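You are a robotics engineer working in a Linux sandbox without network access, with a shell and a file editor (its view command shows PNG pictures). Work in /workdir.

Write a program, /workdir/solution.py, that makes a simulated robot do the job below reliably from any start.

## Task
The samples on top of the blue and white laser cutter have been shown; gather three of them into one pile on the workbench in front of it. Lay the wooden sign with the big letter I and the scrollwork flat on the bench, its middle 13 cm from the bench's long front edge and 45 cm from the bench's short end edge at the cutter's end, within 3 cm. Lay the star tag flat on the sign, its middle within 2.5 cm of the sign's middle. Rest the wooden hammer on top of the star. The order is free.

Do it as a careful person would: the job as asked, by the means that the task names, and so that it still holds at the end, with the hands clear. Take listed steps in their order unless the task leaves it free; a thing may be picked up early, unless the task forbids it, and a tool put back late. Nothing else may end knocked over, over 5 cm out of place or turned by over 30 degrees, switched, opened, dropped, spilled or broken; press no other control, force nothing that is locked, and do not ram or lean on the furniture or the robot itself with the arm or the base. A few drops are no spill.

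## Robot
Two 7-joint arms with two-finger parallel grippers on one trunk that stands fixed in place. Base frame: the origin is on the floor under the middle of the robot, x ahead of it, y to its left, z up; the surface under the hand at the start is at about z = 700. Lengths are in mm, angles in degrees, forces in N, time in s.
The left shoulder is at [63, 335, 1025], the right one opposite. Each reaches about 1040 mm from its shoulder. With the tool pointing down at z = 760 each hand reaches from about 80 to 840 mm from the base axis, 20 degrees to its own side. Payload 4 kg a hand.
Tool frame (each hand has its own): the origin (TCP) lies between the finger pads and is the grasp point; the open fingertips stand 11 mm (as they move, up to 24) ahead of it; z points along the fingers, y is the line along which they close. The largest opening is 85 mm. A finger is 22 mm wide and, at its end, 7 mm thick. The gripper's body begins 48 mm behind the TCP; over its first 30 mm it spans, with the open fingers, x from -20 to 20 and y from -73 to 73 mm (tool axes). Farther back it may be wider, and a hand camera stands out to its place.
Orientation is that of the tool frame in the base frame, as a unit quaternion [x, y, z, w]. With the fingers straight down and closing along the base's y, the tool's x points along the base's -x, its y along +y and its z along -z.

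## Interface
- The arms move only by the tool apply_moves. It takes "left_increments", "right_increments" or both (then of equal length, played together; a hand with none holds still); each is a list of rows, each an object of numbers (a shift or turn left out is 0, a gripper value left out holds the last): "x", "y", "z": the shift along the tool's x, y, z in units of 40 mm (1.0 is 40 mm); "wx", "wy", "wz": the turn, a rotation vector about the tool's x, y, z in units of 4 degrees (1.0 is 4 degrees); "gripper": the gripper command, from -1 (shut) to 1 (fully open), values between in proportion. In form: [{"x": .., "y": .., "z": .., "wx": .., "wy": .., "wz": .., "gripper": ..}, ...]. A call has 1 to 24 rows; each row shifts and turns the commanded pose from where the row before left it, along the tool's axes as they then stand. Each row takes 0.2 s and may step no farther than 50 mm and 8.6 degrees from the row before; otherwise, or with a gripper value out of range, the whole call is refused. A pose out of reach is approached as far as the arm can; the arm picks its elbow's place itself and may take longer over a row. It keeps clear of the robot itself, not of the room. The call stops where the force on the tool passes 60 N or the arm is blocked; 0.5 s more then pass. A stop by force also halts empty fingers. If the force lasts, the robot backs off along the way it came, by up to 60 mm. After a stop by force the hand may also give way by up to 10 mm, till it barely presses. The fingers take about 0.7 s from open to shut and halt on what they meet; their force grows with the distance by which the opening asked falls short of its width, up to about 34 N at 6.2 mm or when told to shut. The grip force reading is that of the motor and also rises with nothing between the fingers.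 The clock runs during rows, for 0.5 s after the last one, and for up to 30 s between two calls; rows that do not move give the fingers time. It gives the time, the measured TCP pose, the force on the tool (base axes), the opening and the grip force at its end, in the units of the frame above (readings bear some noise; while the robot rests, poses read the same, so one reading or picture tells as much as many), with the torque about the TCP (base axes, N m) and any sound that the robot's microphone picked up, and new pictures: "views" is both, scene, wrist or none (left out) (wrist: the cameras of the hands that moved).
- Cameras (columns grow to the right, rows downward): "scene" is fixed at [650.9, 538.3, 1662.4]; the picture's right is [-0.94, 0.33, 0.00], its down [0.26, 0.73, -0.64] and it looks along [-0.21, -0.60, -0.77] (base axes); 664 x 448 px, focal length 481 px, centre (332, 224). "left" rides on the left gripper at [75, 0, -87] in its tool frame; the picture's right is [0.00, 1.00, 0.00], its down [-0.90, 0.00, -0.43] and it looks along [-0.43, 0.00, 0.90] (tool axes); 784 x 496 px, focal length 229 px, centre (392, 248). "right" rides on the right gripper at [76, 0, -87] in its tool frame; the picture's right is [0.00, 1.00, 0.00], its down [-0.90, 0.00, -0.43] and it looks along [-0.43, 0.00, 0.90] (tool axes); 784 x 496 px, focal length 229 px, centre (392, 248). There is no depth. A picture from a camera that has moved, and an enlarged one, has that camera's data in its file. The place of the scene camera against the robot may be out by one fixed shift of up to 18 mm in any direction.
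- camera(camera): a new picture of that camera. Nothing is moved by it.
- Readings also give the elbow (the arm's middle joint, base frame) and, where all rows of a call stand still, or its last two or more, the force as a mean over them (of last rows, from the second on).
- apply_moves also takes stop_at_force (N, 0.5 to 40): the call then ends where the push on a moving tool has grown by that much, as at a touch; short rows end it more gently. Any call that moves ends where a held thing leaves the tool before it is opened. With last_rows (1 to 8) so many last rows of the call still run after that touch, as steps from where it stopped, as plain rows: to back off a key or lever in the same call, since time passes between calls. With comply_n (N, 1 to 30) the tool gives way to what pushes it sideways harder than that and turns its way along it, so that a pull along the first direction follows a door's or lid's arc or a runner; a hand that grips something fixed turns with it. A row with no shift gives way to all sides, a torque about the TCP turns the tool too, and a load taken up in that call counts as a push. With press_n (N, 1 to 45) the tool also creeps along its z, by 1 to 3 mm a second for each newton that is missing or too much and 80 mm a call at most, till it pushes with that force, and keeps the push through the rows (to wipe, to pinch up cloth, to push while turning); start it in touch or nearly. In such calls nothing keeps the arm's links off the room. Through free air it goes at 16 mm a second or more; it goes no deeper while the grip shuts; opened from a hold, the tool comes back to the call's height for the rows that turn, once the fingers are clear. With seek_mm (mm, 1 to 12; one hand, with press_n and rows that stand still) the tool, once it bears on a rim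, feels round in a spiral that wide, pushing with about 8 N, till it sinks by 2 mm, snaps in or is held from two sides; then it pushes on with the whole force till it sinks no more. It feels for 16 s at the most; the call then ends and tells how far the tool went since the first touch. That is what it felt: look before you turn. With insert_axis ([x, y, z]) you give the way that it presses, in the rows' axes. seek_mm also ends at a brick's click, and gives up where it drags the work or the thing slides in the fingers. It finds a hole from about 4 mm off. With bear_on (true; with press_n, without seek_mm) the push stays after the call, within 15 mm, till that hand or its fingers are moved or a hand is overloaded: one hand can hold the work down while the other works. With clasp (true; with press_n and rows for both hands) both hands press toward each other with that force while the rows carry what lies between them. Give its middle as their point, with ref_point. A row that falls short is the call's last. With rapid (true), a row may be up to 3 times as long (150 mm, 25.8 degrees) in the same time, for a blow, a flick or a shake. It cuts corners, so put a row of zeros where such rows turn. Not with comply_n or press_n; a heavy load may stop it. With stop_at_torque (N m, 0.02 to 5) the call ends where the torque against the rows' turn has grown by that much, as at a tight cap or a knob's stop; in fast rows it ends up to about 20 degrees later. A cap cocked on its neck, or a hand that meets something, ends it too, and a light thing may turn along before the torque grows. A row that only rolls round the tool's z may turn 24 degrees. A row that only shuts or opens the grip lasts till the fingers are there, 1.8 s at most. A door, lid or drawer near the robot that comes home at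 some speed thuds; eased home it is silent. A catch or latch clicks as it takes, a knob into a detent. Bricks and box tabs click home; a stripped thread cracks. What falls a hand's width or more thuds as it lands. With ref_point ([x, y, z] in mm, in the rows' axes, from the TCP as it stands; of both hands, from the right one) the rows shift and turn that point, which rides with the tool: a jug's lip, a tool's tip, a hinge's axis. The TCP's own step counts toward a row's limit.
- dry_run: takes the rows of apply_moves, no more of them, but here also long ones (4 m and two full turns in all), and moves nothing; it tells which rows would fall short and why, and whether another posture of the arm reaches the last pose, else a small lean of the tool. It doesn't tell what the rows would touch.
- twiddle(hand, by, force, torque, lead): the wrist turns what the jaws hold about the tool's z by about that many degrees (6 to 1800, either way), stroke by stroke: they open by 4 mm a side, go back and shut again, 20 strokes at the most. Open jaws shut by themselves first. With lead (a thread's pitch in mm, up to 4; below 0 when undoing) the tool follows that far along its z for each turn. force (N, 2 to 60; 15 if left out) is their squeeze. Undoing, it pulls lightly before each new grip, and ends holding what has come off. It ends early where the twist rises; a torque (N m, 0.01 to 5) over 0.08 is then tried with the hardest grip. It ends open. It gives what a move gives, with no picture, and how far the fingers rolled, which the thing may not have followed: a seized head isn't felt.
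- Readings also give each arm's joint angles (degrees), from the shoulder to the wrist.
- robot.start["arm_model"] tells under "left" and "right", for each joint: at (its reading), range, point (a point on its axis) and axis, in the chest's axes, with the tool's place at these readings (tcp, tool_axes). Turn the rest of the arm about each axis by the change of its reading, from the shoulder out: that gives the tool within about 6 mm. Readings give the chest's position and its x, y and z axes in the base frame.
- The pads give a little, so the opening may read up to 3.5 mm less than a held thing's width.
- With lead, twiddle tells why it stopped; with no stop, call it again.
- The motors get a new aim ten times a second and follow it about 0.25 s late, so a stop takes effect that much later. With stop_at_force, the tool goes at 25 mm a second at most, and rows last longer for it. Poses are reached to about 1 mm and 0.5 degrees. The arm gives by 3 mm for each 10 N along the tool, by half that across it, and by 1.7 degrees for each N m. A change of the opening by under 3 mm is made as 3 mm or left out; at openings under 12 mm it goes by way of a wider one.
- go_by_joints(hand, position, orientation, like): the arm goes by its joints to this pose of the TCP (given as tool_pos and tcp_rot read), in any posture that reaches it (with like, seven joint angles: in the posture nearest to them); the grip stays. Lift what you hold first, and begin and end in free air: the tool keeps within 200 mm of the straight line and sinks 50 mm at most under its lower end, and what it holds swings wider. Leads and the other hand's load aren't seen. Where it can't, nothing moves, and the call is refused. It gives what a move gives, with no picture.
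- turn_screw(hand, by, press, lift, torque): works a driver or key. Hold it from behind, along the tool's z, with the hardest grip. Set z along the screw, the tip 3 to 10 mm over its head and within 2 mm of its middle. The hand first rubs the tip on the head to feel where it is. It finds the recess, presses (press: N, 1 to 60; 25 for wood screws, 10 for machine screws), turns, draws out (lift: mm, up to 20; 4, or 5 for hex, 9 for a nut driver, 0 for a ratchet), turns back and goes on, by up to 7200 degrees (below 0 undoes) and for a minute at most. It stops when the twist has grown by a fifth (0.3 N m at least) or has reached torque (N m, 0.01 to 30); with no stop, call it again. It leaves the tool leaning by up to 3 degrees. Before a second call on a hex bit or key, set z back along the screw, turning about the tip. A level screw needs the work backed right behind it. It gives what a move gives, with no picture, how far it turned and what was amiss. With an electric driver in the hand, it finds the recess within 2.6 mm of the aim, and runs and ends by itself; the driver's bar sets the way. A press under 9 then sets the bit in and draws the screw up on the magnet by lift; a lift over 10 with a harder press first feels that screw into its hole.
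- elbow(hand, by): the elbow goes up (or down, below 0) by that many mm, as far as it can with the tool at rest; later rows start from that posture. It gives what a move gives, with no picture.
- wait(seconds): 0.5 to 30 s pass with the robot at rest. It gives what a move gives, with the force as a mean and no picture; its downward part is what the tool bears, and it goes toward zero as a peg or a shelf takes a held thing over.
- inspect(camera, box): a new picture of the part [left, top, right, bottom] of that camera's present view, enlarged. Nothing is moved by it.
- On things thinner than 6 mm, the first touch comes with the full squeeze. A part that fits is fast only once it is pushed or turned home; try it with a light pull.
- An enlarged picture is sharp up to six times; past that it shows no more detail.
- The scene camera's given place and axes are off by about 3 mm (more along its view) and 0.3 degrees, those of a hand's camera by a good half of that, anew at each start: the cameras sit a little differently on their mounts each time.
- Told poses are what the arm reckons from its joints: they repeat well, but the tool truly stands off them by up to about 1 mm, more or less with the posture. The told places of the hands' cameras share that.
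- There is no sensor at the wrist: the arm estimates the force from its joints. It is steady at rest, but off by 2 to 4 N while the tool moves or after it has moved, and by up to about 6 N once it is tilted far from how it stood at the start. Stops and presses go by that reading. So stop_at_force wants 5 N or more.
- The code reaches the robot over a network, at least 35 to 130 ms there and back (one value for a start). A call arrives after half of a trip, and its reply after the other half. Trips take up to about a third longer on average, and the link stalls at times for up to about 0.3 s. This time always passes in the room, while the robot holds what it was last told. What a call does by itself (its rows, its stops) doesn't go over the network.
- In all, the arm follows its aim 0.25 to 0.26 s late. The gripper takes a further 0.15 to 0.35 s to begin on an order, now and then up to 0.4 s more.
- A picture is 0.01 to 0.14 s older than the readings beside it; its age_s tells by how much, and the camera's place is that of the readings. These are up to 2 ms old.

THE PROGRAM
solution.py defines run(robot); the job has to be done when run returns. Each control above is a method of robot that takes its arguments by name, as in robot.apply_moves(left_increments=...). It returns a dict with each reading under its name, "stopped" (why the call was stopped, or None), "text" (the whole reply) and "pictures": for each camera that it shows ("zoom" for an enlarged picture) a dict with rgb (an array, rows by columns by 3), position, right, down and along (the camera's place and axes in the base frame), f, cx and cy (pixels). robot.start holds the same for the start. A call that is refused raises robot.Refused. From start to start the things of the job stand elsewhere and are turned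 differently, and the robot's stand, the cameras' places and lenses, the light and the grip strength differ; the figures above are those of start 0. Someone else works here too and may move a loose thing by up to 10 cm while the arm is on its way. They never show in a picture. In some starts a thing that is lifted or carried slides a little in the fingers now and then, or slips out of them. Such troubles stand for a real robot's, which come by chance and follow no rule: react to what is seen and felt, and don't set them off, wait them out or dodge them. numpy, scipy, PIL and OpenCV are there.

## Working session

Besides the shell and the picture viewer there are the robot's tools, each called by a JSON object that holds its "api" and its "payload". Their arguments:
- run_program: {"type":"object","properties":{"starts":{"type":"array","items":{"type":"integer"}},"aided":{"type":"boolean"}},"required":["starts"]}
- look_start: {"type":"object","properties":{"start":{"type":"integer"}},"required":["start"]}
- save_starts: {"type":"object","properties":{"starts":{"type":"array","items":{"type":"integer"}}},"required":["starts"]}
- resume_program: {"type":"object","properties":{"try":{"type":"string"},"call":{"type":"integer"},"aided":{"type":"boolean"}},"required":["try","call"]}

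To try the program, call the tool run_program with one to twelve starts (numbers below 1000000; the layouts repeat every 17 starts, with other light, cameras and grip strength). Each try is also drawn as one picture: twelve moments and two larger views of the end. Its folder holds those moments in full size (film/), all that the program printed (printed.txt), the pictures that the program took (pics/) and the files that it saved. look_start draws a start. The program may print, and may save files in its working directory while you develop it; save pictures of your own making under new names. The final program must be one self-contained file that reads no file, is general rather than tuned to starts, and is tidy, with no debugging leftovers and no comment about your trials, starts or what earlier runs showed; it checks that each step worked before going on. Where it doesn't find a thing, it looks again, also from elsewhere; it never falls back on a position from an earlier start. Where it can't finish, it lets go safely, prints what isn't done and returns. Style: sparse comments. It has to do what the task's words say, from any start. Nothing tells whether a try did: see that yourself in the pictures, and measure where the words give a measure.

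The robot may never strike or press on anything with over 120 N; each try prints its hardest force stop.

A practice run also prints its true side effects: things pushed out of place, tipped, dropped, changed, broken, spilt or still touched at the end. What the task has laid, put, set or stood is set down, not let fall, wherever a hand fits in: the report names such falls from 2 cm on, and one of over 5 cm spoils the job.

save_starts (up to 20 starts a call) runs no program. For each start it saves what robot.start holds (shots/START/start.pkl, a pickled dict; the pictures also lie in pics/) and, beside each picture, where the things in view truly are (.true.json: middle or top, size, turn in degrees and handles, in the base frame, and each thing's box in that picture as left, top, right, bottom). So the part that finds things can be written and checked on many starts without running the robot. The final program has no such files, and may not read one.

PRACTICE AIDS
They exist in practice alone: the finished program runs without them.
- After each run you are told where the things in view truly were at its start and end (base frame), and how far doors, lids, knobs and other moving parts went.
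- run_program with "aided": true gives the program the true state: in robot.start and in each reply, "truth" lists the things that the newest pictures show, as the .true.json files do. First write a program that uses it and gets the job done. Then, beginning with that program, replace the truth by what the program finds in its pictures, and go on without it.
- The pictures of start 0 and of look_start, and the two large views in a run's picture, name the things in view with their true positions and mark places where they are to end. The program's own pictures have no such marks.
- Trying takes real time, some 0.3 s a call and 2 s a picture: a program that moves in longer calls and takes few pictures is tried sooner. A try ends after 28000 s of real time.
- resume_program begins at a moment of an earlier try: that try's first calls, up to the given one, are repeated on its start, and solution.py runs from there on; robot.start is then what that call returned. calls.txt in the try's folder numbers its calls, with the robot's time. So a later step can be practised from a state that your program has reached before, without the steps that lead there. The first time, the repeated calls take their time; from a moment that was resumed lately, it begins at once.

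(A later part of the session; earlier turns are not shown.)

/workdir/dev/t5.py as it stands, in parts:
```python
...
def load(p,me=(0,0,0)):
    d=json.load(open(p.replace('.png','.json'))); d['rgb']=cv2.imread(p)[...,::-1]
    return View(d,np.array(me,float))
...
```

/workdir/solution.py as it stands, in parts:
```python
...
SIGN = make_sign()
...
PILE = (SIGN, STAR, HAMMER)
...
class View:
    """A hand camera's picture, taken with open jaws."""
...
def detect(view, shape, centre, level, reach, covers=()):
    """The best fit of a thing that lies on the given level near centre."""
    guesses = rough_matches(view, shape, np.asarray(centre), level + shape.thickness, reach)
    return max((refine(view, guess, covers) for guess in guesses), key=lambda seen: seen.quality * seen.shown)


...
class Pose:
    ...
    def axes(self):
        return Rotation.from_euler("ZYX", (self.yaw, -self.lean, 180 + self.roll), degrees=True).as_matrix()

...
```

{"api": "run_program", "payload": {"starts": [71,72,73,74,75,76,77,78,79,80,81,82]}}

```text
start 71: the program ran to its end; ended at 146 s after 84 calls; force stops 0; side effects: none; picture: runs/033_start71/film.png
truly, at the start (base frame, mm): monogram sign middle [669.0, 99.0, 951.0], turned -90.0 degrees; bench front top [310.0, -570.0, 700.0], turned -90.0 degrees; star tag middle [601.0, -174.0, 951.0], turned -90.0 degrees; wooden hammer middle [626.0, 317.0, 959.0], turned 105.0 degrees; pumpkin tag middle [690.0, -75.0, 951.0], turned -90.0 degrees; spider cutout middle [698.0, -59.0, 957.0], turned -36.0 degrees; spider cutout middle [697.0, -63.0, 954.0], turned -38.0 degrees; beam ready key middle [627.0, -239.0, 954.0], slid to -0.0 (shut 0.0, open 3.0); laser power switch middle [590.0, -273.0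, 952.0], turned to 11.0 degrees (shut -11.0, open 11.0); test pulse key middle [627.0, -287.0, 954.0], slid to -0.0 (shut 0.0, open 3.0); tube current knob middle [665.0, -289.0, 959.0], turned to 81.0 degrees (shut 0.0, open 270.0); laser lid middle [672.0, 153.0, 945.0], turned to -0.0 degrees (shut 0.0, open 100.0); heart tag middle [737.0, -192.0, 960.0], turned -90.0 degrees; heart tag middle [739.0, -186.0, 957.0], turned -87.0 degrees; heart tag middle [739.0, -186.0, 954.0], turned -87.0 degrees; heart tag middle [740.0, -186.0, 951.0], turned -87.0 degrees
truly, at the end (base frame, mm): monogram sign middle [311.0, 146.0, 701.0], turned -77.0 degrees; bench front top [310.0, -570.0, 700.0], turned -90.0 degrees; star tag middle [314.0, 141.0, 704.0], turned -133.0 degrees; wooden hammer middle [310.0, 130.0, 715.0], turned 60.0 degrees; test pulse key middle [627.0, -287.0, 954.0], slid to -0.0 (shut 0.0, open 3.0); laser power switch middle [590.0, -273.0, 952.0], turned to 11.0 degrees (shut -11.0, open 11.0); tube current knob middle [665.0, -289.0, 959.0], turned to 81.0 degrees (shut 0.0, open 270.0); beam ready key middle [627.0, -239.0, 954.0], slid to -0.0 (shut 0.0, open 3.0); design dial middle [500.0, -710.0, 749.0], turned to 50.0 degrees (shut 0.0, open 100.0); start key middle [498.0, -767.0, 740.0], slid to -0.0 (shut 0.0, open 3.0); stop key middle [498.0, -805.0, 740.0], slid to -0.0 (shut 0.0, open 3.0); coin middle [650.0, -695.0, 701.0], turned -90.0 degrees; console lead middle [467.0, -335.0, 703.0]; heart tag middle [737.0, -192.0, 960.0], turned -90.0 degrees; laser lid middle [672.0, 153.0, 945.0], turned to -0.0 degrees (shut 0.0, open 100.0); heart tag middle [739.0, -186.0, 957.0], turned -87.0 degrees
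truly, parts that move: beam ready key slides from 0 (shut) to 3 (open) mm: -0 at the start, -0 to -0 on the way, -0 at the end; laser power switch turns from -11 (shut) to 11 (open) degrees: 11 at the start, 11 to 11 on the way, 11 at the end; test pulse key slides from 0 (shut) to 3 (open) mm: -0 at the start, -0 to -0 on the way, -0 at the end; tube current knob turns from 0 (shut) to 270 (open) degrees: 81 at the start, 81 to 81 on the way, 81 at the end; laser lid turns from 0 (shut) to 100 (open) degrees: -0 at the start, -0 to -0 on the way, -0 at the end; design dial turns from 0 (shut) to 100 (open) degrees: 50 at the start, 50 to 50 on the way, 50 at the end; pump switch turns from -11 (shut) to 11 (open) degrees: -11 at the start, -11 to -11 on the way, -11 at the end; start key slides from 0 (shut) to 3 (open) mm: -0 at the start, -0 to -0 on the way, -0 at the end
The pile is complete.

start 72: the program ran to its end; ended at 153 s after 84 calls; force stops 0; side effects: none; picture: runs/033_start72/film.png
truly, at the start (base frame, mm): monogram sign middle [719.0, 49.0, 951.0], turned -90.0 degrees; bench front top [360.0, -620.0, 700.0], turned -90.0 degrees; star tag middle [651.0, -224.0, 951.0], turned -90.0 degrees; wooden hammer middle [657.0, 253.0, 959.0], turned 39.0 degrees; laser lid middle [722.0, 103.0, 945.0], turned to -0.0 degrees (shut 0.0, open 100.0); laser power switch middle [640.0, -323.0, 952.0], turned to 11.0 degrees (shut -11.0, open 11.0); spare lead middle [536.0, 150.0, 703.0]; board scrap middle [533.0, 134.0, 701.0], turned -90.0 degrees; beam ready key middle [677.0, -289.0, 954.0], slid to -0.0 (shut 0.0, open 3.0)
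truly, at the end (base frame, mm): monogram sign middle [360.0, 97.0, 701.0], turned -49.0 degrees; bench front top [360.0, -620.0, 700.0], turned -90.0 degrees; star tag middle [363.0, 89.0, 704.0], turned -121.0 degrees; wooden hammer middle [347.0, 89.0, 715.0], turned 1.0 degrees; laser power switch middle [640.0, -323.0, 952.0], turned to 11.0 degrees (shut -11.0, open 11.0); test pulse key middle [677.0, -337.0, 954.0], slid to -0.0 (shut 0.0, open 3.0); tube current knob middle [715.0, -339.0, 959.0], turned to 81.0 degrees (shut 0.0, open 270.0); beam ready key middle [677.0, -289.0, 954.0], slid to -0.0 (shut 0.0, open 3.0); design dial middle [550.0, -760.0, 749.0], turned to 50.0 degrees (shut 0.0, open 100.0); console lead middle [517.0, -385.0, 703.0]; heart tag middle [787.0, -242.0, 960.0], turned -90.0 degrees; start key middle [548.0, -817.0, 740.0], slid to -0.0 (shut 0.0, open 3.0); heart tag middle [789.0, -236.0, 957.0], turned -87.0 degrees
truly, parts that move: laser lid turns from 0 (shut) to 100 (open) degrees: -0 at the start, -0 to -0 on the way, -0 at the end; laser power switch turns from -11 (shut) to 11 (open) degrees: 11 at the start, 11 to 11 on the way, 11 at the end; beam ready key slides from 0 (shut) to 3 (open) mm: -0 at the start, -0 to -0 on the way, -0 at the end; test pulse key slides from 0 (shut) to 3 (open) mm: -0 at the start, -0 to -0 on the way, -0 at the end; tube current knob turns from 0 (shut) to 270 (open) degrees: 81 at the start, 81 to 81 on the way, 81 at the end; design dial turns from 0 (shut) to 100 (open) degrees: 50 at the start, 50 to 50 on the way, 50 at the end; start key slides from 0 (shut) to 3 (open) mm: -0 at the start, -0 to -0 on the way, -0 at the end
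The pile is complete.

start 73: the program ran to its end; ended at 149 s after 86 calls; force stops 0; side effects: none; picture: runs/033_start73/film.png
truly, at the start (base frame, mm): monogram sign middle [719.0, 49.0, 951.0], turned -90.0 degrees; bench front top [360.0, -620.0, 700.0], turned -90.0 degrees; star tag middle [651.0, -224.0, 951.0], turned -90.0 degrees; wooden hammer middle [740.0, 255.0, 959.0], turned -103.0 degrees; laser power switch middle [640.0, -323.0, 952.0], turned to 11.0 degrees (shut -11.0, open 11.0); beam ready key middle [677.0, -289.0, 954.0], slid to -0.0 (shut 0.0, open 3.0); pumpkin tag middle [740.0, -125.0, 951.0], turned -90.0 degrees; spider cutout middle [748.0, -109.0, 957.0], turned -36.0 degrees; spider cutout middle [747.0, -113.0, 954.0], turned -38.0 degrees; test pulse key middle [677.0, -337.0, 954.0], slid to -0.0 (shut 0.0, open 3.0); tube current knob middle [715.0, -339.0, 959.0], turned to 81.0 degrees (shut 0.0, open 270.0); heart tag middle [787.0, -242.0, 960.0], turned -90.0 degrees; heart tag middle [789.0, -236.0, 957.0], turned -87.0 degrees; laser lid middle [722.0, 103.0, 945.0], turned to -0.0 degrees (shut 0.0, open 100.0); heart tag middle [789.0, -236.0, 954.0], turned -87.0 degrees; heart tag middle [790.0, -236.0, 951.0], turned -87.0 degrees
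truly, at the end (base frame, mm): monogram sign middle [355.0, 94.0, 701.0], turned -50.0 degrees; bench front top [360.0, -620.0, 700.0], turned -90.0 degrees; star tag middle [360.0, 92.0, 704.0], turned -132.0 degrees; wooden hammer middle [348.0, 115.0, 715.0], turned -83.0 degrees; laser power switch middle [640.0, -323.0, 952.0], turned to 11.0 degrees (shut -11.0, open 11.0); test pulse key middle [677.0, -337.0, 954.0], slid to -0.0 (shut 0.0, open 3.0); tube current knob middle [715.0, -339.0, 959.0], turned to 81.0 degrees (shut 0.0, open 270.0); beam ready key middle [677.0, -289.0, 954.0], slid to -0.0 (shut 0.0, open 3.0); design dial middle [550.0, -760.0, 749.0], turned to 50.0 degrees (shut 0.0, open 100.0); console lead middle [517.0, -385.0, 703.0]; plywood pumpkin face middle [905.0, -355.0, 1041.0], turned -99.0 degrees; heart tag middle [787.0, -242.0, 960.0], turned -90.0 degrees; pumpkin face cutout middle [906.0, -353.0, 1030.0], turned -98.0 degrees; pumpkin face cutout middle [906.0, -353.0, 1027.0], turned -97.0 degrees; pumpkin face cutout middle [906.0, -349.0, 1038.0], turned -98.0 degrees; pumpkin face cutout middle [906.0, -353.0, 1024.0], turned -98.0 degrees
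truly, parts that move: laser power switch turns from -11 (shut) to 11 (open) degrees: 11 at the start, 11 to 11 on the way, 11 at the end; beam ready key slides from 0 (shut) to 3 (open) mm: -0 at the start, -0 to -0 on the way, -0 at the end; test pulse key slides from 0 (shut) to 3 (open) mm: -0 at the start, -0 to -0 on the way, -0 at the end; tube current knob turns from 0 (shut) to 270 (open) degrees: 81 at the start, 81 to 81 on the way, 81 at the end; laser lid turns from 0 (shut) to 100 (open) degrees: -0 at the start, -0 to -0 on the way, -0 at the end; design dial turns from 0 (shut) to 100 (open) degrees: 50 at the start, 50 to 50 on the way, 50 at the end
The pile is complete.

start 74: the program ran to its end; ended at 282 s after 184 calls; force stops 0; side effects: none; picture: runs/033_start74/film.png
truly, at the start (base frame, mm): monogram sign middle [719.0, 99.0, 951.0], turned -90.0 degrees; bench front top [360.0, -570.0, 700.0], turned -90.0 degrees; star tag middle [651.0, -174.0, 951.0], turned -90.0 degrees; wooden hammer middle [706.0, 308.0, 959.0], turned -46.0 degrees; laser lid middle [722.0, 153.0, 945.0], turned to -0.0 degrees (shut 0.0, open 100.0); laser power switch middle [640.0, -273.0, 952.0], turned to 11.0 degrees (shut -11.0, open 11.0); beam ready key middle [677.0, -239.0, 954.0], slid to -0.0 (shut 0.0, open 3.0); pumpkin tag middle [740.0, -75.0, 951.0], turned -90.0 degrees; spider cutout middle [748.0, -59.0, 957.0], turned -36.0 degrees; spider cutout middle [747.0, -63.0, 954.0], turned -38.0 degrees
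truly, at the end (base frame, mm): monogram sign middle [360.0, 142.0, 701.0], turned -27.0 degrees; bench front top [360.0, -570.0, 700.0], turned -90.0 degrees; star tag middle [366.0, 147.0, 704.0], turned -12.0 degrees; wooden hammer middle [362.0, 156.0, 715.0], turned -107.0 degrees; laser power switch middle [640.0, -273.0, 952.0], turned to 11.0 degrees (shut -11.0, open 11.0); test pulse key middle [677.0, -287.0, 954.0], slid to -0.0 (shut 0.0, open 3.0); tube current knob middle [715.0, -289.0, 959.0], turned to 81.0 degrees (shut 0.0, open 270.0); beam ready key middle [677.0, -239.0, 954.0], slid to -0.0 (shut 0.0, open 3.0); design dial middle [550.0, -710.0, 749.0], turned to 50.0 degrees (shut 0.0, open 100.0); white string middle [539.0, 447.0, 701.0]; start key middle [548.0, -767.0, 740.0], slid to -0.0 (shut 0.0, open 3.0); stop key middle [548.0, -805.0, 740.0], slid to -0.0 (shut 0.0, open 3.0); console lead middle [517.0, -335.0, 703.0]; pump switch middle [802.0, -771.0, 839.0], turned to -11.0 degrees (shut -11.0, open 11.0); coin middle [700.0, -695.0, 701.0], turned -90.0 degrees
truly, parts that move: laser lid turns from 0 (shut) to 100 (open) degrees: -0 at the start, -0 to -0 on the way, -0 at the end; laser power switch turns from -11 (shut) to 11 (open) degrees: 11 at the start, 11 to 11 on the way, 11 at the end; beam ready key slides from 0 (shut) to 3 (open) mm: -0 at the start, -0 to -0 on the way, -0 at the end; test pulse key slides from 0 (shut) to 3 (open) mm: -0 at the start, -0 to -0 on the way, -0 at the end; tube current knob turns from 0 (shut) to 270 (open) degrees: 81 at the start, 81 to 81 on the way, 81 at the end; design dial turns from 0 (shut) to 100 (open) degrees: 50 at the start, 50 to 50 on the way, 50 at the end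; start key slides from 0 (shut) to 3 (open) mm: -0 at the start, -0 to -0 on the way, -0 at the end; stop key slides from 0 (shut) to 3 (open) mm: -0 at the start, -0 to -0 on the way, -0 at the end
The pile is complete.

start 75: the program ran to its end; ended at 151 s after 85 calls; force stops 0; side effects: none; picture: runs/033_start75/film.png
truly, at the start (base frame, mm): monogram sign middle [719.0, 49.0, 951.0], turned -90.0 degrees; bench front top [360.0, -620.0, 700.0], turned -90.0 degrees; star tag middle [651.0, -223.0, 951.0], turned -90.0 degrees; wooden hammer middle [676.0, 260.0, 959.0], turned 91.0 degrees; laser power switch middle [640.0, -323.0, 952.0], turned to 11.0 degrees (shut -11.0, open 11.0); beam ready key middle [677.0, -289.0, 954.0], slid to -0.0 (shut 0.0, open 3.0); pumpkin tag middle [740.0, -125.0, 951.0], turned -90.0 degrees; spider cutout middle [748.0, -109.0, 957.0], turned -35.0 degrees; spider cutout middle [747.0, -112.0, 954.0], turned -38.0 degrees; test pulse key middle [677.0, -337.0, 954.0], slid to -0.0 (shut 0.0, open 3.0); tube current knob middle [715.0, -339.0, 959.0], turned to 81.0 degrees (shut 0.0, open 270.0); laser lid middle [722.0, 103.0, 945.0], turned to -0.0 degrees (shut 0.0, open 100.0); heart tag middle [787.0, -242.0, 960.0], turned -90.0 degrees; heart tag middle [789.0, -236.0, 957.0], turned -87.0 degrees; heart tag middle [789.0, -236.0, 954.0], turned -87.0 degrees; heart tag middle [790.0, -236.0, 951.0], turned -87.0 degrees
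truly, at the end (base frame, mm): monogram sign middle [360.0, 95.0, 701.0], turned -52.0 degrees; bench front top [360.0, -620.0, 700.0], turned -90.0 degrees; star tag middle [365.0, 89.0, 704.0], turned -121.0 degrees; wooden hammer middle [346.0, 87.0, 715.0], turned 0.0 degrees; laser power switch middle [640.0, -323.0, 952.0], turned to 11.0 degrees (shut -11.0, open 11.0); test pulse key middle [677.0, -337.0, 954.0], slid to -0.0 (shut 0.0, open 3.0); tube current knob middle [715.0, -339.0, 959.0], turned to 81.0 degrees (shut 0.0, open 270.0); beam ready key middle [677.0, -289.0, 954.0], slid to -0.0 (shut 0.0, open 3.0); design dial middle [550.0, -760.0, 749.0], turned to 50.0 degrees (shut 0.0, open 100.0); console lead middle [517.0, -385.0, 703.0]; heart tag middle [787.0, -242.0, 960.0], turned -90.0 degrees; start key middle [548.0, -817.0, 740.0], slid to -0.0 (shut 0.0, open 3.0); heart tag middle [789.0, -236.0, 957.0], turned -87.0 degrees
truly, parts that move: laser power switch turns from -11 (shut) to 11 (open) degrees: 11 at the start, 11 to 11 on the way, 11 at the end; beam ready key slides from 0 (shut) to 3 (open) mm: -0 at the start, -0 to -0 on the way, -0 at the end; test pulse key slides from 0 (shut) to 3 (open) mm: -0 at the start, -0 to -0 on the way, -0 at the end; tube current knob turns from 0 (shut) to 270 (open) degrees: 81 at the start, 81 to 81 on the way, 81 at the end; laser lid turns from 0 (shut) to 100 (open) degrees: -0 at the start, -0 to -0 on the way, -0 at the end; design dial turns from 0 (shut) to 100 (open) degrees: 50 at the start, 50 to 50 on the way, 50 at the end; start key slides from 0 (shut) to 3 (open) mm: -0 at the start, -0 to -0 on the way, -0 at the end
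The pile is complete.

start 76: the program ran to its end; ended at 155 s after 85 calls; force stops 0; side effects: none; picture: runs/033_start76/film.png
truly, at the start (base frame, mm): monogram sign middle [719.0, 49.0, 951.0], turned -90.0 degrees; bench front top [360.0, -620.0, 700.0], turned -90.0 degrees; star tag middle [651.0, -224.0, 951.0], turned -90.0 degrees; wooden hammer middle [708.0, 252.0, 959.0], turned 56.0 degrees; laser lid middle [722.0, 103.0, 945.0], turned to -0.0 degrees (shut 0.0, open 100.0); laser power switch middle [640.0, -323.0, 952.0], turned to 11.0 degrees (shut -11.0, open 11.0); beam ready key middle [677.0, -289.0, 954.0], slid to -0.0 (shut 0.0, open 3.0); spare lead middle [536.0, 150.0, 703.0]; board scrap middle [533.0, 134.0, 701.0], turned -90.0 degrees
truly, at the end (base frame, mm): monogram sign middle [359.0, 94.0, 701.0], turned -51.0 degrees; bench front top [360.0, -620.0, 700.0], turned -90.0 degrees; star tag middle [362.0, 88.0, 704.0], turned -121.0 degrees; wooden hammer middle [368.0, 110.0, 715.0], turned -144.0 degrees; laser power switch middle [640.0, -323.0, 952.0], turned to 11.0 degrees (shut -11.0, open 11.0); test pulse key middle [677.0, -337.0, 954.0], slid to -0.0 (shut 0.0, open 3.0); tube current knob middle [715.0, -339.0, 959.0], turned to 81.0 degrees (shut 0.0, open 270.0); beam ready key middle [677.0, -289.0, 954.0], slid to -0.0 (shut 0.0, open 3.0); design dial middle [550.0, -760.0, 749.0], turned to 50.0 degrees (shut 0.0, open 100.0); white string middle [539.0, 397.0, 701.0]; console lead middle [517.0, -385.0, 703.0]; plywood pumpkin face middle [905.0, -355.0, 1041.0], turned -99.0 degrees; heart tag middle [787.0, -242.0, 960.0], turned -90.0 degrees; pumpkin face cutout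 middle [906.0, -353.0, 1033.0], turned -98.0 degrees; pumpkin face cutout middle [906.0, -353.0, 1027.0], turned -97.0 degrees; pumpkin face cutout middle [906.0, -349.0, 1038.0], turned -98.0 degrees
truly, parts that move: laser lid turns from 0 (shut) to 100 (open) degrees: -0 at the start, -0 to -0 on the way, -0 at the end; laser power switch turns from -11 (shut) to 11 (open) degrees: 11 at the start, 11 to 11 on the way, 11 at the end; beam ready key slides from 0 (shut) to 3 (open) mm: -0 at the start, -0 to -0 on the way, -0 at the end; test pulse key slides from 0 (shut) to 3 (open) mm: -0 at the start, -0 to -0 on the way, -0 at the end; tube current knob turns from 0 (shut) to 270 (open) degrees: 81 at the start, 81 to 81 on the way, 81 at the end; design dial turns from 0 (shut) to 100 (open) degrees: 50 at the start, 50 to 50 on the way, 50 at the end
The pile is complete.

start 77: the program ran to its end; ended at 431 s after 281 calls; force stops 0; side effects: none; picture: runs/033_start77/film.png
truly, at the start (base frame, mm): monogram sign middle [769.0, 49.0, 951.0], turned -90.0 degrees; bench front top [410.0, -620.0, 700.0], turned -90.0 degrees; star tag middle [701.0, -224.0, 951.0], turned -90.0 degrees; wooden hammer middle [726.0, 198.0, 959.0], turned 164.0 degrees
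truly, at the end (base frame, mm): monogram sign middle [404.0, 95.0, 701.0], turned -87.0 degrees; bench front top [410.0, -620.0, 700.0], turned -90.0 degrees; star tag middle [405.0, 102.0, 704.0], turned 12.0 degrees; wooden hammer middle [394.0, 109.0, 715.0], turned -83.0 degrees; laser power switch middle [690.0, -323.0, 952.0], turned to 11.0 degrees (shut -11.0, open 11.0); test pulse key middle [727.0, -337.0, 954.0], slid to -0.0 (shut 0.0, open 3.0); tube current knob middle [765.0, -339.0, 959.0], turned to 81.0 degrees (shut 0.0, open 270.0); beam ready key middle [727.0, -289.0, 954.0], slid to -0.0 (shut 0.0, open 3.0); design dial middle [600.0, -760.0, 749.0], turned to 50.0 degrees (shut 0.0, open 100.0); console lead middle [567.0, -385.0, 703.0]; start key middle [598.0, -817.0, 740.0], slid to -0.0 (shut 0.0, open 3.0)
truly, parts that move: laser power switch turns from -11 (shut) to 11 (open) degrees: 11 at the start, 11 to 11 on the way, 11 at the end; test pulse key slides from 0 (shut) to 3 (open) mm: -0 at the start, -0 to -0 on the way, -0 at the end; tube current knob turns from 0 (shut) to 270 (open) degrees: 81 at the start, 81 to 81 on the way, 81 at the end; beam ready key slides from 0 (shut) to 3 (open) mm: -0 at the start, -0 to -0 on the way, -0 at the end; design dial turns from 0 (shut) to 100 (open) degrees: 50 at the start, 50 to 50 on the way, 50 at the end; start key slides from 0 (shut) to 3 (open) mm: -0 at the start, -0 to -0 on the way, -0 at the end; laser lid turns from 0 (shut) to 100 (open) degrees: -0 at the start, -0 to -0 on the way, -0 at the end; stop key slides from 0 (shut) to 3 (open) mm: -0 at the start, -0 to -0 on the way, -0 at the end
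The pile is complete.

start 78: the program ran to its end; ended at 245 s after 145 calls; force stops 0; side effects: none; picture: runs/033_start78/film.png
truly, at the start (base frame, mm): monogram sign middle [719.0, 99.0, 951.0], turned -90.0 degrees; bench front top [360.0, -570.0, 700.0], turned -90.0 degrees; star tag middle [651.0, -174.0, 951.0], turned -90.0 degrees; wooden hammer middle [789.0, 339.0, 959.0], turned 20.0 degrees; laser power switch middle [640.0, -273.0, 952.0], turned to 11.0 degrees (shut -11.0, open 11.0); beam ready key middle [677.0, -239.0, 954.0], slid to -0.0 (shut 0.0, open 3.0); laser lid middle [722.0, 153.0, 945.0], turned to -0.0 degrees (shut 0.0, open 100.0); test pulse key middle [677.0, -287.0, 954.0], slid to -0.0 (shut 0.0, open 3.0)
truly, at the end (base frame, mm): monogram sign middle [360.0, 149.0, 701.0], turned -27.0 degrees; bench front top [360.0, -570.0, 700.0], turned -90.0 degrees; star tag middle [354.0, 142.0, 704.0], turned 132.0 degrees; wooden hammer middle [361.0, 163.0, 715.0], turned -108.0 degrees; laser power switch middle [640.0, -273.0, 952.0], turned to 11.0 degrees (shut -11.0, open 11.0); test pulse key middle [677.0, -287.0, 954.0], slid to -0.0 (shut 0.0, open 3.0); tube current knob middle [715.0, -289.0, 959.0], turned to 81.0 degrees (shut 0.0, open 270.0); design dial middle [550.0, -710.0, 749.0], turned to 50.0 degrees (shut 0.0, open 100.0); white string middle [539.0, 447.0, 701.0]; start key middle [548.0, -767.0, 740.0], slid to -0.0 (shut 0.0, open 3.0); stop key middle [548.0, -805.0, 740.0], slid to -0.0 (shut 0.0, open 3.0); console lead middle [519.0, -334.0, 703.0]; pump switch middle [802.0, -771.0, 839.0], turned to -11.0 degrees (shut -11.0, open 11.0); coin middle [700.0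, -695.0, 701.0], turned -90.0 degrees
truly, parts that move: laser power switch turns from -11 (shut) to 11 (open) degrees: 11 at the start, 11 to 11 on the way, 11 at the end; beam ready key slides from 0 (shut) to 3 (open) mm: -0 at the start, -0 to -0 on the way, -0 at the end; laser lid turns from 0 (shut) to 100 (open) degrees: -0 at the start, -0 to -0 on the way, -0 at the end; test pulse key slides from 0 (shut) to 3 (open) mm: -0 at the start, -0 to -0 on the way, -0 at the end; tube current knob turns from 0 (shut) to 270 (open) degrees: 81 at the start, 81 to 81 on the way, 81 at the end; design dial turns from 0 (shut) to 100 (open) degrees: 50 at the start, 50 to 50 on the way, 50 at the end; start key slides from 0 (shut) to 3 (open) mm: -0 at the start, -0 to -0 on the way, -0 at the end; stop key slides from 0 (shut) to 3 (open) mm: -0 at the start, -0 to -0 on the way, -0 at the end
The pile is complete.

start 79: the program ran to its end; ended at 175 s after 104 calls; force stops 0; side effects: none; picture: runs/033_start79/film.png
truly, at the start (base frame, mm): monogram sign middle [669.0, 99.0, 951.0], turned -90.0 degrees; bench front top [310.0, -570.0, 700.0], turned -90.0 degrees; star tag middle [601.0, -174.0, 951.0], turned -90.0 degrees; wooden hammer middle [656.0, 321.0, 959.0], turned -130.0 degrees; laser power switch middle [590.0, -273.0, 952.0], turned to 11.0 degrees (shut -11.0, open 11.0); beam ready key middle [627.0, -239.0, 954.0], slid to -0.0 (shut 0.0, open 3.0); test pulse key middle [627.0, -287.0, 954.0], slid to -0.0 (shut 0.0, open 3.0); pumpkin tag middle [690.0, -75.0, 951.0], turned -90.0 degrees; tube current knob middle [665.0, -289.0, 959.0], turned to 81.0 degrees (shut 0.0, open 270.0); spider cutout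 middle [698.0, -59.0, 957.0], turned -36.0 degrees; spider cutout middle [697.0, -63.0, 954.0], turned -38.0 degrees; heart tag middle [737.0, -192.0, 960.0], turned -90.0 degrees; heart tag middle [739.0, -186.0, 957.0], turned -87.0 degrees; heart tag middle [739.0, -186.0, 954.0], turned -87.0 degrees; heart tag middle [740.0, -186.0, 951.0], turned -87.0 degrees; laser lid middle [672.0, 153.0, 945.0], turned to -0.0 degrees (shut 0.0, open 100.0)
truly, at the end (base frame, mm): monogram sign middle [307.0, 144.0, 701.0], turned -75.0 degrees; bench front top [310.0, -570.0, 700.0], turned -90.0 degrees; star tag middle [312.0, 141.0, 704.0], turned -144.0 degrees; wooden hammer middle [304.0, 131.0, 715.0], turned 48.0 degrees; test pulse key middle [627.0, -287.0, 954.0], slid to -0.0 (shut 0.0, open 3.0); laser power switch middle [590.0, -273.0, 952.0], turned to 11.0 degrees (shut -11.0, open 11.0); tube current knob middle [665.0, -289.0, 959.0], turned to 81.0 degrees (shut 0.0, open 270.0); beam ready key middle [627.0, -239.0, 954.0], slid to -0.0 (shut 0.0, open 3.0); design dial middle [500.0, -710.0, 749.0], turned to 50.0 degrees (shut 0.0, open 100.0); white string middle [489.0, 447.0, 701.0]; start key middle [498.0, -767.0, 740.0], slid to -0.0 (shut 0.0, open 3.0); plywood pumpkin face middle [855.0, -305.0, 1041.0], turned -99.0 degrees; pumpkin face cutout middle [856.0, -303.0, 1030.0], turned -98.0 degrees; pumpkin face cutout middle [856.0, -303.0, 1027.0], turned -97.0 degrees; pumpkin face cutout middle [856.0, -303.0, 1024.0], turned -98.0 degrees; pumpkin face cutout middle [856.0, -299.0, 1038.0], turned -98.0 degrees
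truly, parts that move: laser power switch turns from -11 (shut) to 11 (open) degrees: 11 at the start, 11 to 11 on the way, 11 at the end; beam ready key slides from 0 (shut) to 3 (open) mm: -0 at the start, -0 to -0 on the way, -0 at the end; test pulse key slides from 0 (shut) to 3 (open) mm: -0 at the start, -0 to -0 on the way, -0 at the end; tube current knob turns from 0 (shut) to 270 (open) degrees: 81 at the start, 81 to 81 on the way, 81 at the end; laser lid turns from 0 (shut) to 100 (open) degrees: -0 at the start, -0 to -0 on the way, -0 at the end; design dial turns from 0 (shut) to 100 (open) degrees: 50 at the start, 50 to 50 on the way, 50 at the end; pump switch turns from -11 (shut) to 11 (open) degrees: -11 at the start, -11 to -11 on the way, -11 at the end; start key slides from 0 (shut) to 3 (open) mm: -0 at the start, -0 to -0 on the way, -0 at the end
The pile is complete.

start 80: the program ran to its end; ended at 159 s after 91 calls; force stops 0; side effects: none; picture: runs/033_start80/film.png
truly, at the start (base frame, mm): monogram sign middle [656.0, 87.0, 951.0], turned -90.0 degrees; bench front top [310.0, -620.0, 700.0], turned -90.0 degrees; star tag middle [601.0, -223.0, 951.0], turned -90.0 degrees; wooden hammer middle [752.0, 285.0, 959.0], turned -13.0 degrees; laser lid middle [672.0, 103.0, 945.0], turned to -0.0 degrees (shut 0.0, open 100.0); laser power switch middle [590.0, -323.0, 952.0], turned to 11.0 degrees (shut -11.0, open 11.0); pumpkin tag middle [690.0, -125.0, 951.0], turned -90.0 degrees; beam ready key middle [627.0, -289.0, 954.0], slid to -0.0 (shut 0.0, open 3.0); spider cutout middle [698.0, -109.0, 957.0], turned -35.0 degrees; spider cutout middle [697.0, -112.0, 954.0], turned -38.0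 degrees; spare lead middle [486.0, 150.0, 703.0]; board scrap middle [483.0, 134.0, 701.0], turned -90.0 degrees; test pulse key middle [627.0, -337.0, 954.0], slid to -0.0 (shut 0.0, open 3.0)
truly, at the end (base frame, mm): monogram sign middle [311.0, 100.0, 701.0], turned -88.0 degrees; bench front top [310.0, -620.0, 700.0], turned -90.0 degrees; star tag middle [312.0, 91.0, 704.0], turned -133.0 degrees; wooden hammer middle [313.0, 114.0, 715.0], turned -132.0 degrees; laser power switch middle [590.0, -323.0, 952.0], turned to 11.0 degrees (shut -11.0, open 11.0); test pulse key middle [627.0, -337.0, 954.0], slid to -0.0 (shut 0.0, open 3.0); tube current knob middle [665.0, -339.0, 959.0], turned to 81.0 degrees (shut 0.0, open 270.0); beam ready key middle [627.0, -289.0, 954.0], slid to -0.0 (shut 0.0, open 3.0); design dial middle [500.0, -760.0, 749.0], turned to 50.0 degrees (shut 0.0, open 100.0); heart tag middle [737.0, -242.0, 960.0], turned -90.0 degrees; white string middle [489.0, 397.0, 701.0]; heart tag middle [739.0, -236.0, 957.0], turned -87.0 degrees; console lead middle [467.0, -385.0, 703.0]; start key middle [498.0, -817.0, 740.0], slid to -0.0 (shut 0.0, open 3.0); coin middle [650.0, -745.0, 701.0], turned -90.0 degrees
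truly, parts that move: laser lid turns from 0 (shut) to 100 (open) degrees: -0 at the start, -0 to -0 on the way, -0 at the end; laser power switch turns from -11 (shut) to 11 (open) degrees: 11 at the start, 11 to 11 on the way, 11 at the end; beam ready key slides from 0 (shut) to 3 (open) mm: -0 at the start, -0 to -0 on the way, -0 at the end; test pulse key slides from 0 (shut) to 3 (open) mm: -0 at the start, -0 to -0 on the way, -0 at the end; tube current knob turns from 0 (shut) to 270 (open) degrees: 81 at the start, 81 to 81 on the way, 81 at the end; design dial turns from 0 (shut) to 100 (open) degrees: 50 at the start, 50 to 50 on the way, 50 at the end; start key slides from 0 (shut) to 3 (open) mm: -0 at the start, -0 to -0 on the way, -0 at the end
The pile is complete.

start 81: the program ran to its end; ended at 181 s after 106 calls; force stops 0; side effects: none; picture: runs/033_start81/film.png
truly, at the start (base frame, mm): monogram sign middle [719.0, 99.0, 951.0], turned -90.0 degrees; bench front top [360.0, -570.0, 700.0], turned -90.0 degrees; star tag middle [651.0, -173.0, 951.0], turned -90.0 degrees; wooden hammer middle [672.0, 301.0, 959.0], turned -44.0 degrees; laser power switch middle [640.0, -273.0, 952.0], turned to 11.0 degrees (shut -11.0, open 11.0); beam ready key middle [677.0, -239.0, 954.0], slid to -0.0 (shut 0.0, open 3.0); test pulse key middle [677.0, -287.0, 954.0], slid to -0.0 (shut 0.0, open 3.0); pumpkin tag middle [740.0, -75.0, 951.0], turned -90.0 degrees; spider cutout middle [748.0, -59.0, 957.0], turned -35.0 degrees; spider cutout middle [747.0, -62.0, 954.0], turned -38.0 degrees; tube current knob middle [715.0, -289.0, 959.0], turned to 81.0 degrees (shut 0.0, open 270.0); heart tag middle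 [787.0, -192.0, 960.0], turned -90.0 degrees; heart tag middle [789.0, -186.0, 957.0], turned -87.0 degrees; heart tag middle [789.0, -186.0, 954.0], turned -87.0 degrees; heart tag middle [790.0, -186.0, 951.0], turned -87.0 degrees; laser lid middle [722.0, 153.0, 945.0], turned to -0.0 degrees (shut 0.0, open 100.0)
truly, at the end (base frame, mm): monogram sign middle [359.0, 144.0, 701.0], turned -26.0 degrees; bench front top [360.0, -570.0, 700.0], turned -90.0 degrees; star tag middle [363.0, 137.0, 704.0], turned -127.0 degrees; wooden hammer middle [354.0, 125.0, 715.0], turned 61.0 degrees; laser power switch middle [640.0, -273.0, 952.0], turned to 11.0 degrees (shut -11.0, open 11.0); test pulse key middle [677.0, -287.0, 954.0], slid to -0.0 (shut 0.0, open 3.0); tube current knob middle [715.0, -289.0, 959.0], turned to 81.0 degrees (shut 0.0, open 270.0); beam ready key middle [677.0, -239.0, 954.0], slid to -0.0 (shut 0.0, open 3.0); design dial middle [550.0, -710.0, 749.0], turned to 50.0 degrees (shut 0.0, open 100.0); start key middle [548.0, -767.0, 740.0], slid to -0.0 (shut 0.0, open 3.0); stop key middle [548.0, -805.0, 740.0], slid to -0.0 (shut 0.0, open 3.0); console lead middle [517.0, -335.0, 703.0]; coin middle [700.0, -695.0, 701.0], turned -90.0 degrees
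truly, parts that move: laser power switch turns from -11 (shut) to 11 (open) degrees: 11 at the start, 11 to 11 on the way, 11 at the end; beam ready key slides from 0 (shut) to 3 (open) mm: -0 at the start, -0 to -0 on the way, -0 at the end; test pulse key slides from 0 (shut) to 3 (open) mm: -0 at the start, -0 to -0 on the way, -0 at the end; tube current knob turns from 0 (shut) to 270 (open) degrees: 81 at the start, 81 to 81 on the way, 81 at the end; laser lid turns from 0 (shut) to 100 (open) degrees: -0 at the start, -0 to -0 on the way, -0 at the end; design dial turns from 0 (shut) to 100 (open) degrees: 50 at the start, 50 to 50 on the way, 50 at the end; start key slides from 0 (shut) to 3 (open) mm: -0 at the start, -0 to -0 on the way, -0 at the end; stop key slides from 0 (shut) to 3 (open) mm: -0 at the start, -0 to -0 on the way, -0 at the end
The pile is complete.

start 82: the program ran to its end; ended at 201 s after 124 calls; force stops 0; side effects: none; picture: runs/033_start82/film.png
truly, at the start (base frame, mm): monogram sign middle [769.0, -1.0, 951.0], turned -90.0 degrees; bench front top [410.0, -670.0, 700.0], turned -90.0 degrees; star tag middle [701.0, -274.0, 951.0], turned -90.0 degrees; wooden hammer middle [740.0, 185.0, 959.0], turned -159.0 degrees
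truly, at the end (base frame, mm): monogram sign middle [408.0, 44.0, 701.0], turned -100.0 degrees; bench front top [410.0, -670.0, 700.0], turned -90.0 degrees; star tag middle [409.0, 49.0, 704.0], turned 11.0 degrees; wooden hammer middle [403.0, 22.0, 715.0], turned 61.0 degrees; laser power switch middle [690.0, -373.0, 952.0], turned to 11.0 degrees (shut -11.0, open 11.0); test pulse key middle [727.0, -387.0, 954.0], slid to -0.0 (shut 0.0, open 3.0); tube current knob middle [764.0, -389.0, 959.0], turned to 81.0 degrees (shut 0.0, open 270.0); beam ready key middle [726.0, -339.0, 954.0], slid to -0.0 (shut 0.0, open 3.0); console lead middle [568.0, -435.0, 703.0]; design dial middle [600.0, -810.0, 749.0], turned to 50.0 degrees (shut 0.0, open 100.0); white string middle [589.0, 347.0, 701.0]; heart tag middle [837.0, -292.0, 960.0], turned -90.0 degrees; heart tag middle [839.0, -286.0, 957.0], turned -87.0 degrees; heart tag middle [839.0, -286.0, 954.0], turned -87.0 degrees; heart tag middle [840.0, -286.0, 951.0], turned -87.0 degrees
truly, parts that move: laser power switch turns from -11 (shut) to 11 (open) degrees: 11 at the start, 11 to 11 on the way, 11 at the end; test pulse key slides from 0 (shut) to 3 (open) mm: -0 at the start, -0 to -0 on the way, -0 at the end; tube current knob turns from 0 (shut) to 270 (open) degrees: 81 at the start, 81 to 81 on the way, 81 at the end; beam ready key slides from 0 (shut) to 3 (open) mm: -0 at the start, -0 to -0 on the way, -0 at the end; design dial turns from 0 (shut) to 100 (open) degrees: 50 at the start, 50 to 50 on the way, 50 at the end; laser lid turns from 0 (shut) to 100 (open) degrees: -0 at the start, -0 to -0 on the way, -0 at the end
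The pile is complete.
```

View /workdir/runs/033_start77/film.png

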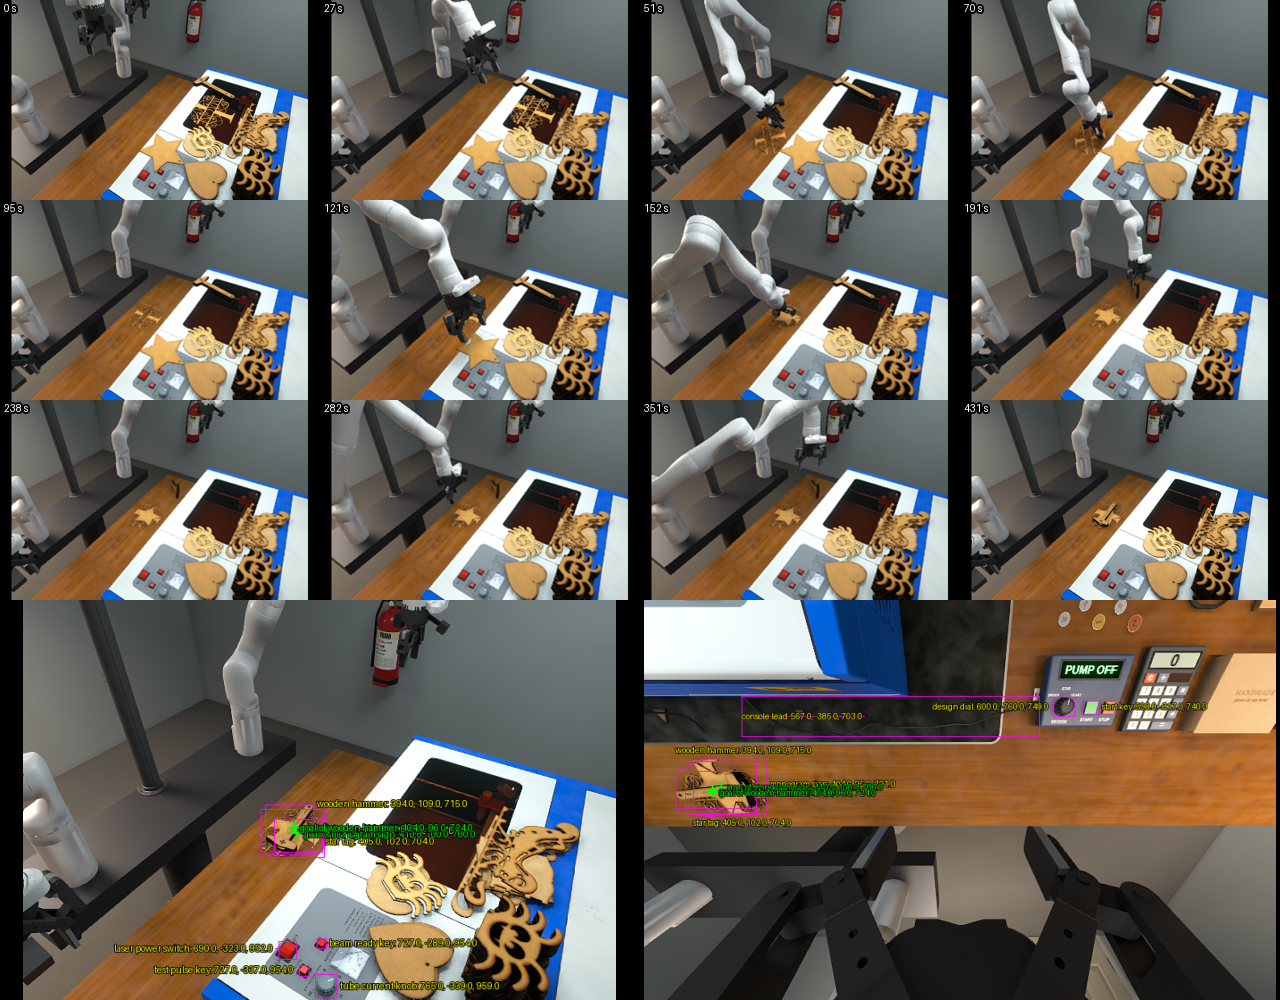

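```bash
cd /workdir; cat > dev/t13.py <<'E'
# what the close pictures (taken just before each grip) show, per try
import sys, json, glob, numpy as np
sys.path.insert(0,'/workdir'); sys.dont_write_bytecode=True
from multiprocessing import Pool
from PIL import Image
from solution import *
cv2.setNumThreads(1)
def one(d):
    out=[]; calls=[l.split() for l in open(d+'/calls.txt')]
    for p in sorted(glob.glob(d+'/pics/*t.json'))[2:]:
        j=json.load(open(p)); z=j['position'][2]; level=952 if z>1040 else 702
        if z-level>200: continue
        j['rgb']=np.array(Image.open(p[:-4]+'png').convert('RGB')); v=View(j)
        c=v.eye+v.axes[:,2]*(level-z)/v.axes[2,2]
        s=max((detect(v,sh,c,level,70) for sh in PILE),key=lambda s:s.quality*s.shown*(1.3 if s.shape is not SIGN else 1))
        out.append('%s%s(%d,%d)'%(s.shape.name if s.quality>.35 else '?','^' if level>900 else '_',*s.middle[:2]))
    return d,out
if __name__=='__main__':
    for d,o in Pool(2).imap(one,sorted(glob.glob(sys.argv[1]))): print(d[5:],' '.join(o))
E
python3 dev/t13.py 'runs/033_*'
```

```text
033_start71 sign^(668,99) star^(595,-169) hammer^(619,316)
033_start72 sign^(720,48) star^(643,-222) hammer^(653,259)
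033_start73 sign^(717,48) star^(643,-219) hammer^(745,251)
033_start74 sign^(718,101) sign_(391,-11) sign_(360,107) star^(645,-172) star^(630,-176) star^(623,-177) star_(413,-51) hammer^(711,315)
033_start75 sign^(720,48) star^(643,-222) hammer^(667,261)
033_start76 sign^(719,49) star^(644,-220) hammer^(701,256)
033_start77 sign^(769,48) sign_(424,-81) star^(695,-220) star^(681,-220) hammer^(723,190) hammer_(537,-506) ?_(536,-527) ?^(857,78) ?_(488,48) hammer_(449,399)
033_start78 sign^(717,99) sign_(378,-13) sign_(374,-12) star^(643,-171) star_(448,-70) hammer^(785,345)
033_start79 sign^(671,99) star^(595,-170) star_(326,-40) hammer^(660,316)
033_start80 sign^(656,87) star^(593,-219) hammer^(704,245) hammer^(702,244)
033_start81 sign^(718,100) star^(644,-168) hammer^(676,307) star_(360,142)
033_start82 sign^(768,-1) sign_(512,-127) star^(694,-272) star^(684,-274) hammer^(741,177)
```

```bash
cd /workdir; python3 - <<'E'
import glob,json
from PIL import Image, ImageDraw
ps=[p for p in sorted(glob.glob('runs/033_start77/pics/*t.png')) if int(p.split('/')[-1][:3])>130]
print([(p.split('/')[-1][:-4], [round(x) for x in json.load(open(p[:-3]+'json'))['position']]) for p in ps])
W,H=314,198; n=5
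o=Image.new('RGB',(n*W,((len(ps)+n-1)//n)*H))
for i,p in enumerate(ps):
    im=Image.open(p).convert('RGB').resize((W,H),Image.LANCZOS); ImageDraw.Draw(im).text((3,3),p.split('/')[-1][:-4],fill=(0,255,0)); o.paste(im,((i%n)*W,(i//n)*H))
o.save('/tmp/m77.png'); print(o.size)
E
```

```text
[('145_left', [551, 268, 959]), ('148_left', [432, 386, 959]), ('151_left', [736, 347, 1210]), ('155_left', [410, 86, 959]), ('158_left', [693, 73, 1198]), ('162_left', [773, 313, 1179]), ('165_left', [769, 96, 1179]), ('169_left', [408, -152, 959]), ('172_left', [653, -120, 1179]), ('179_right', [542, -368, 854]), ('182_right', [508, -455, 959]), ('187_right', [532, -480, 855]), ('190_right', [494, -551, 958]), ('194_right', [440, -195, 959]), ('197_right', [714, -215, 1197]), ('200_right', [785, -217, 1177]), ('204_right', [414, 75, 958]), ('207_right', [666, 32, 1177]), ('210_right', [754, 14, 1151]), ('231_left', [432, 387, 960]), ('234_left', [735, 347, 1208]), ('237_left', [770, 347, 1178]), ('252_right', [492, -489, 1028]), ('255_right', [403, -124, 1028]), ('259_right', [667, -124, 1264]), ('262_right', [738, -110, 1238]), ('265_right', [412, 138, 1028]), ('273_left', [700, 178, 1263]), ('276_left', [750, 247, 1206]), ('281_left', [510, -75, 855]), ('284_left', [510, 21, 959]), ('287_left', [453, 142, 958]), ('295_left', [471, 362, 959]), ('300_left', [455, 344, 854]), ('320_left', [402, 149, 930])]
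(1570, 1386)
```

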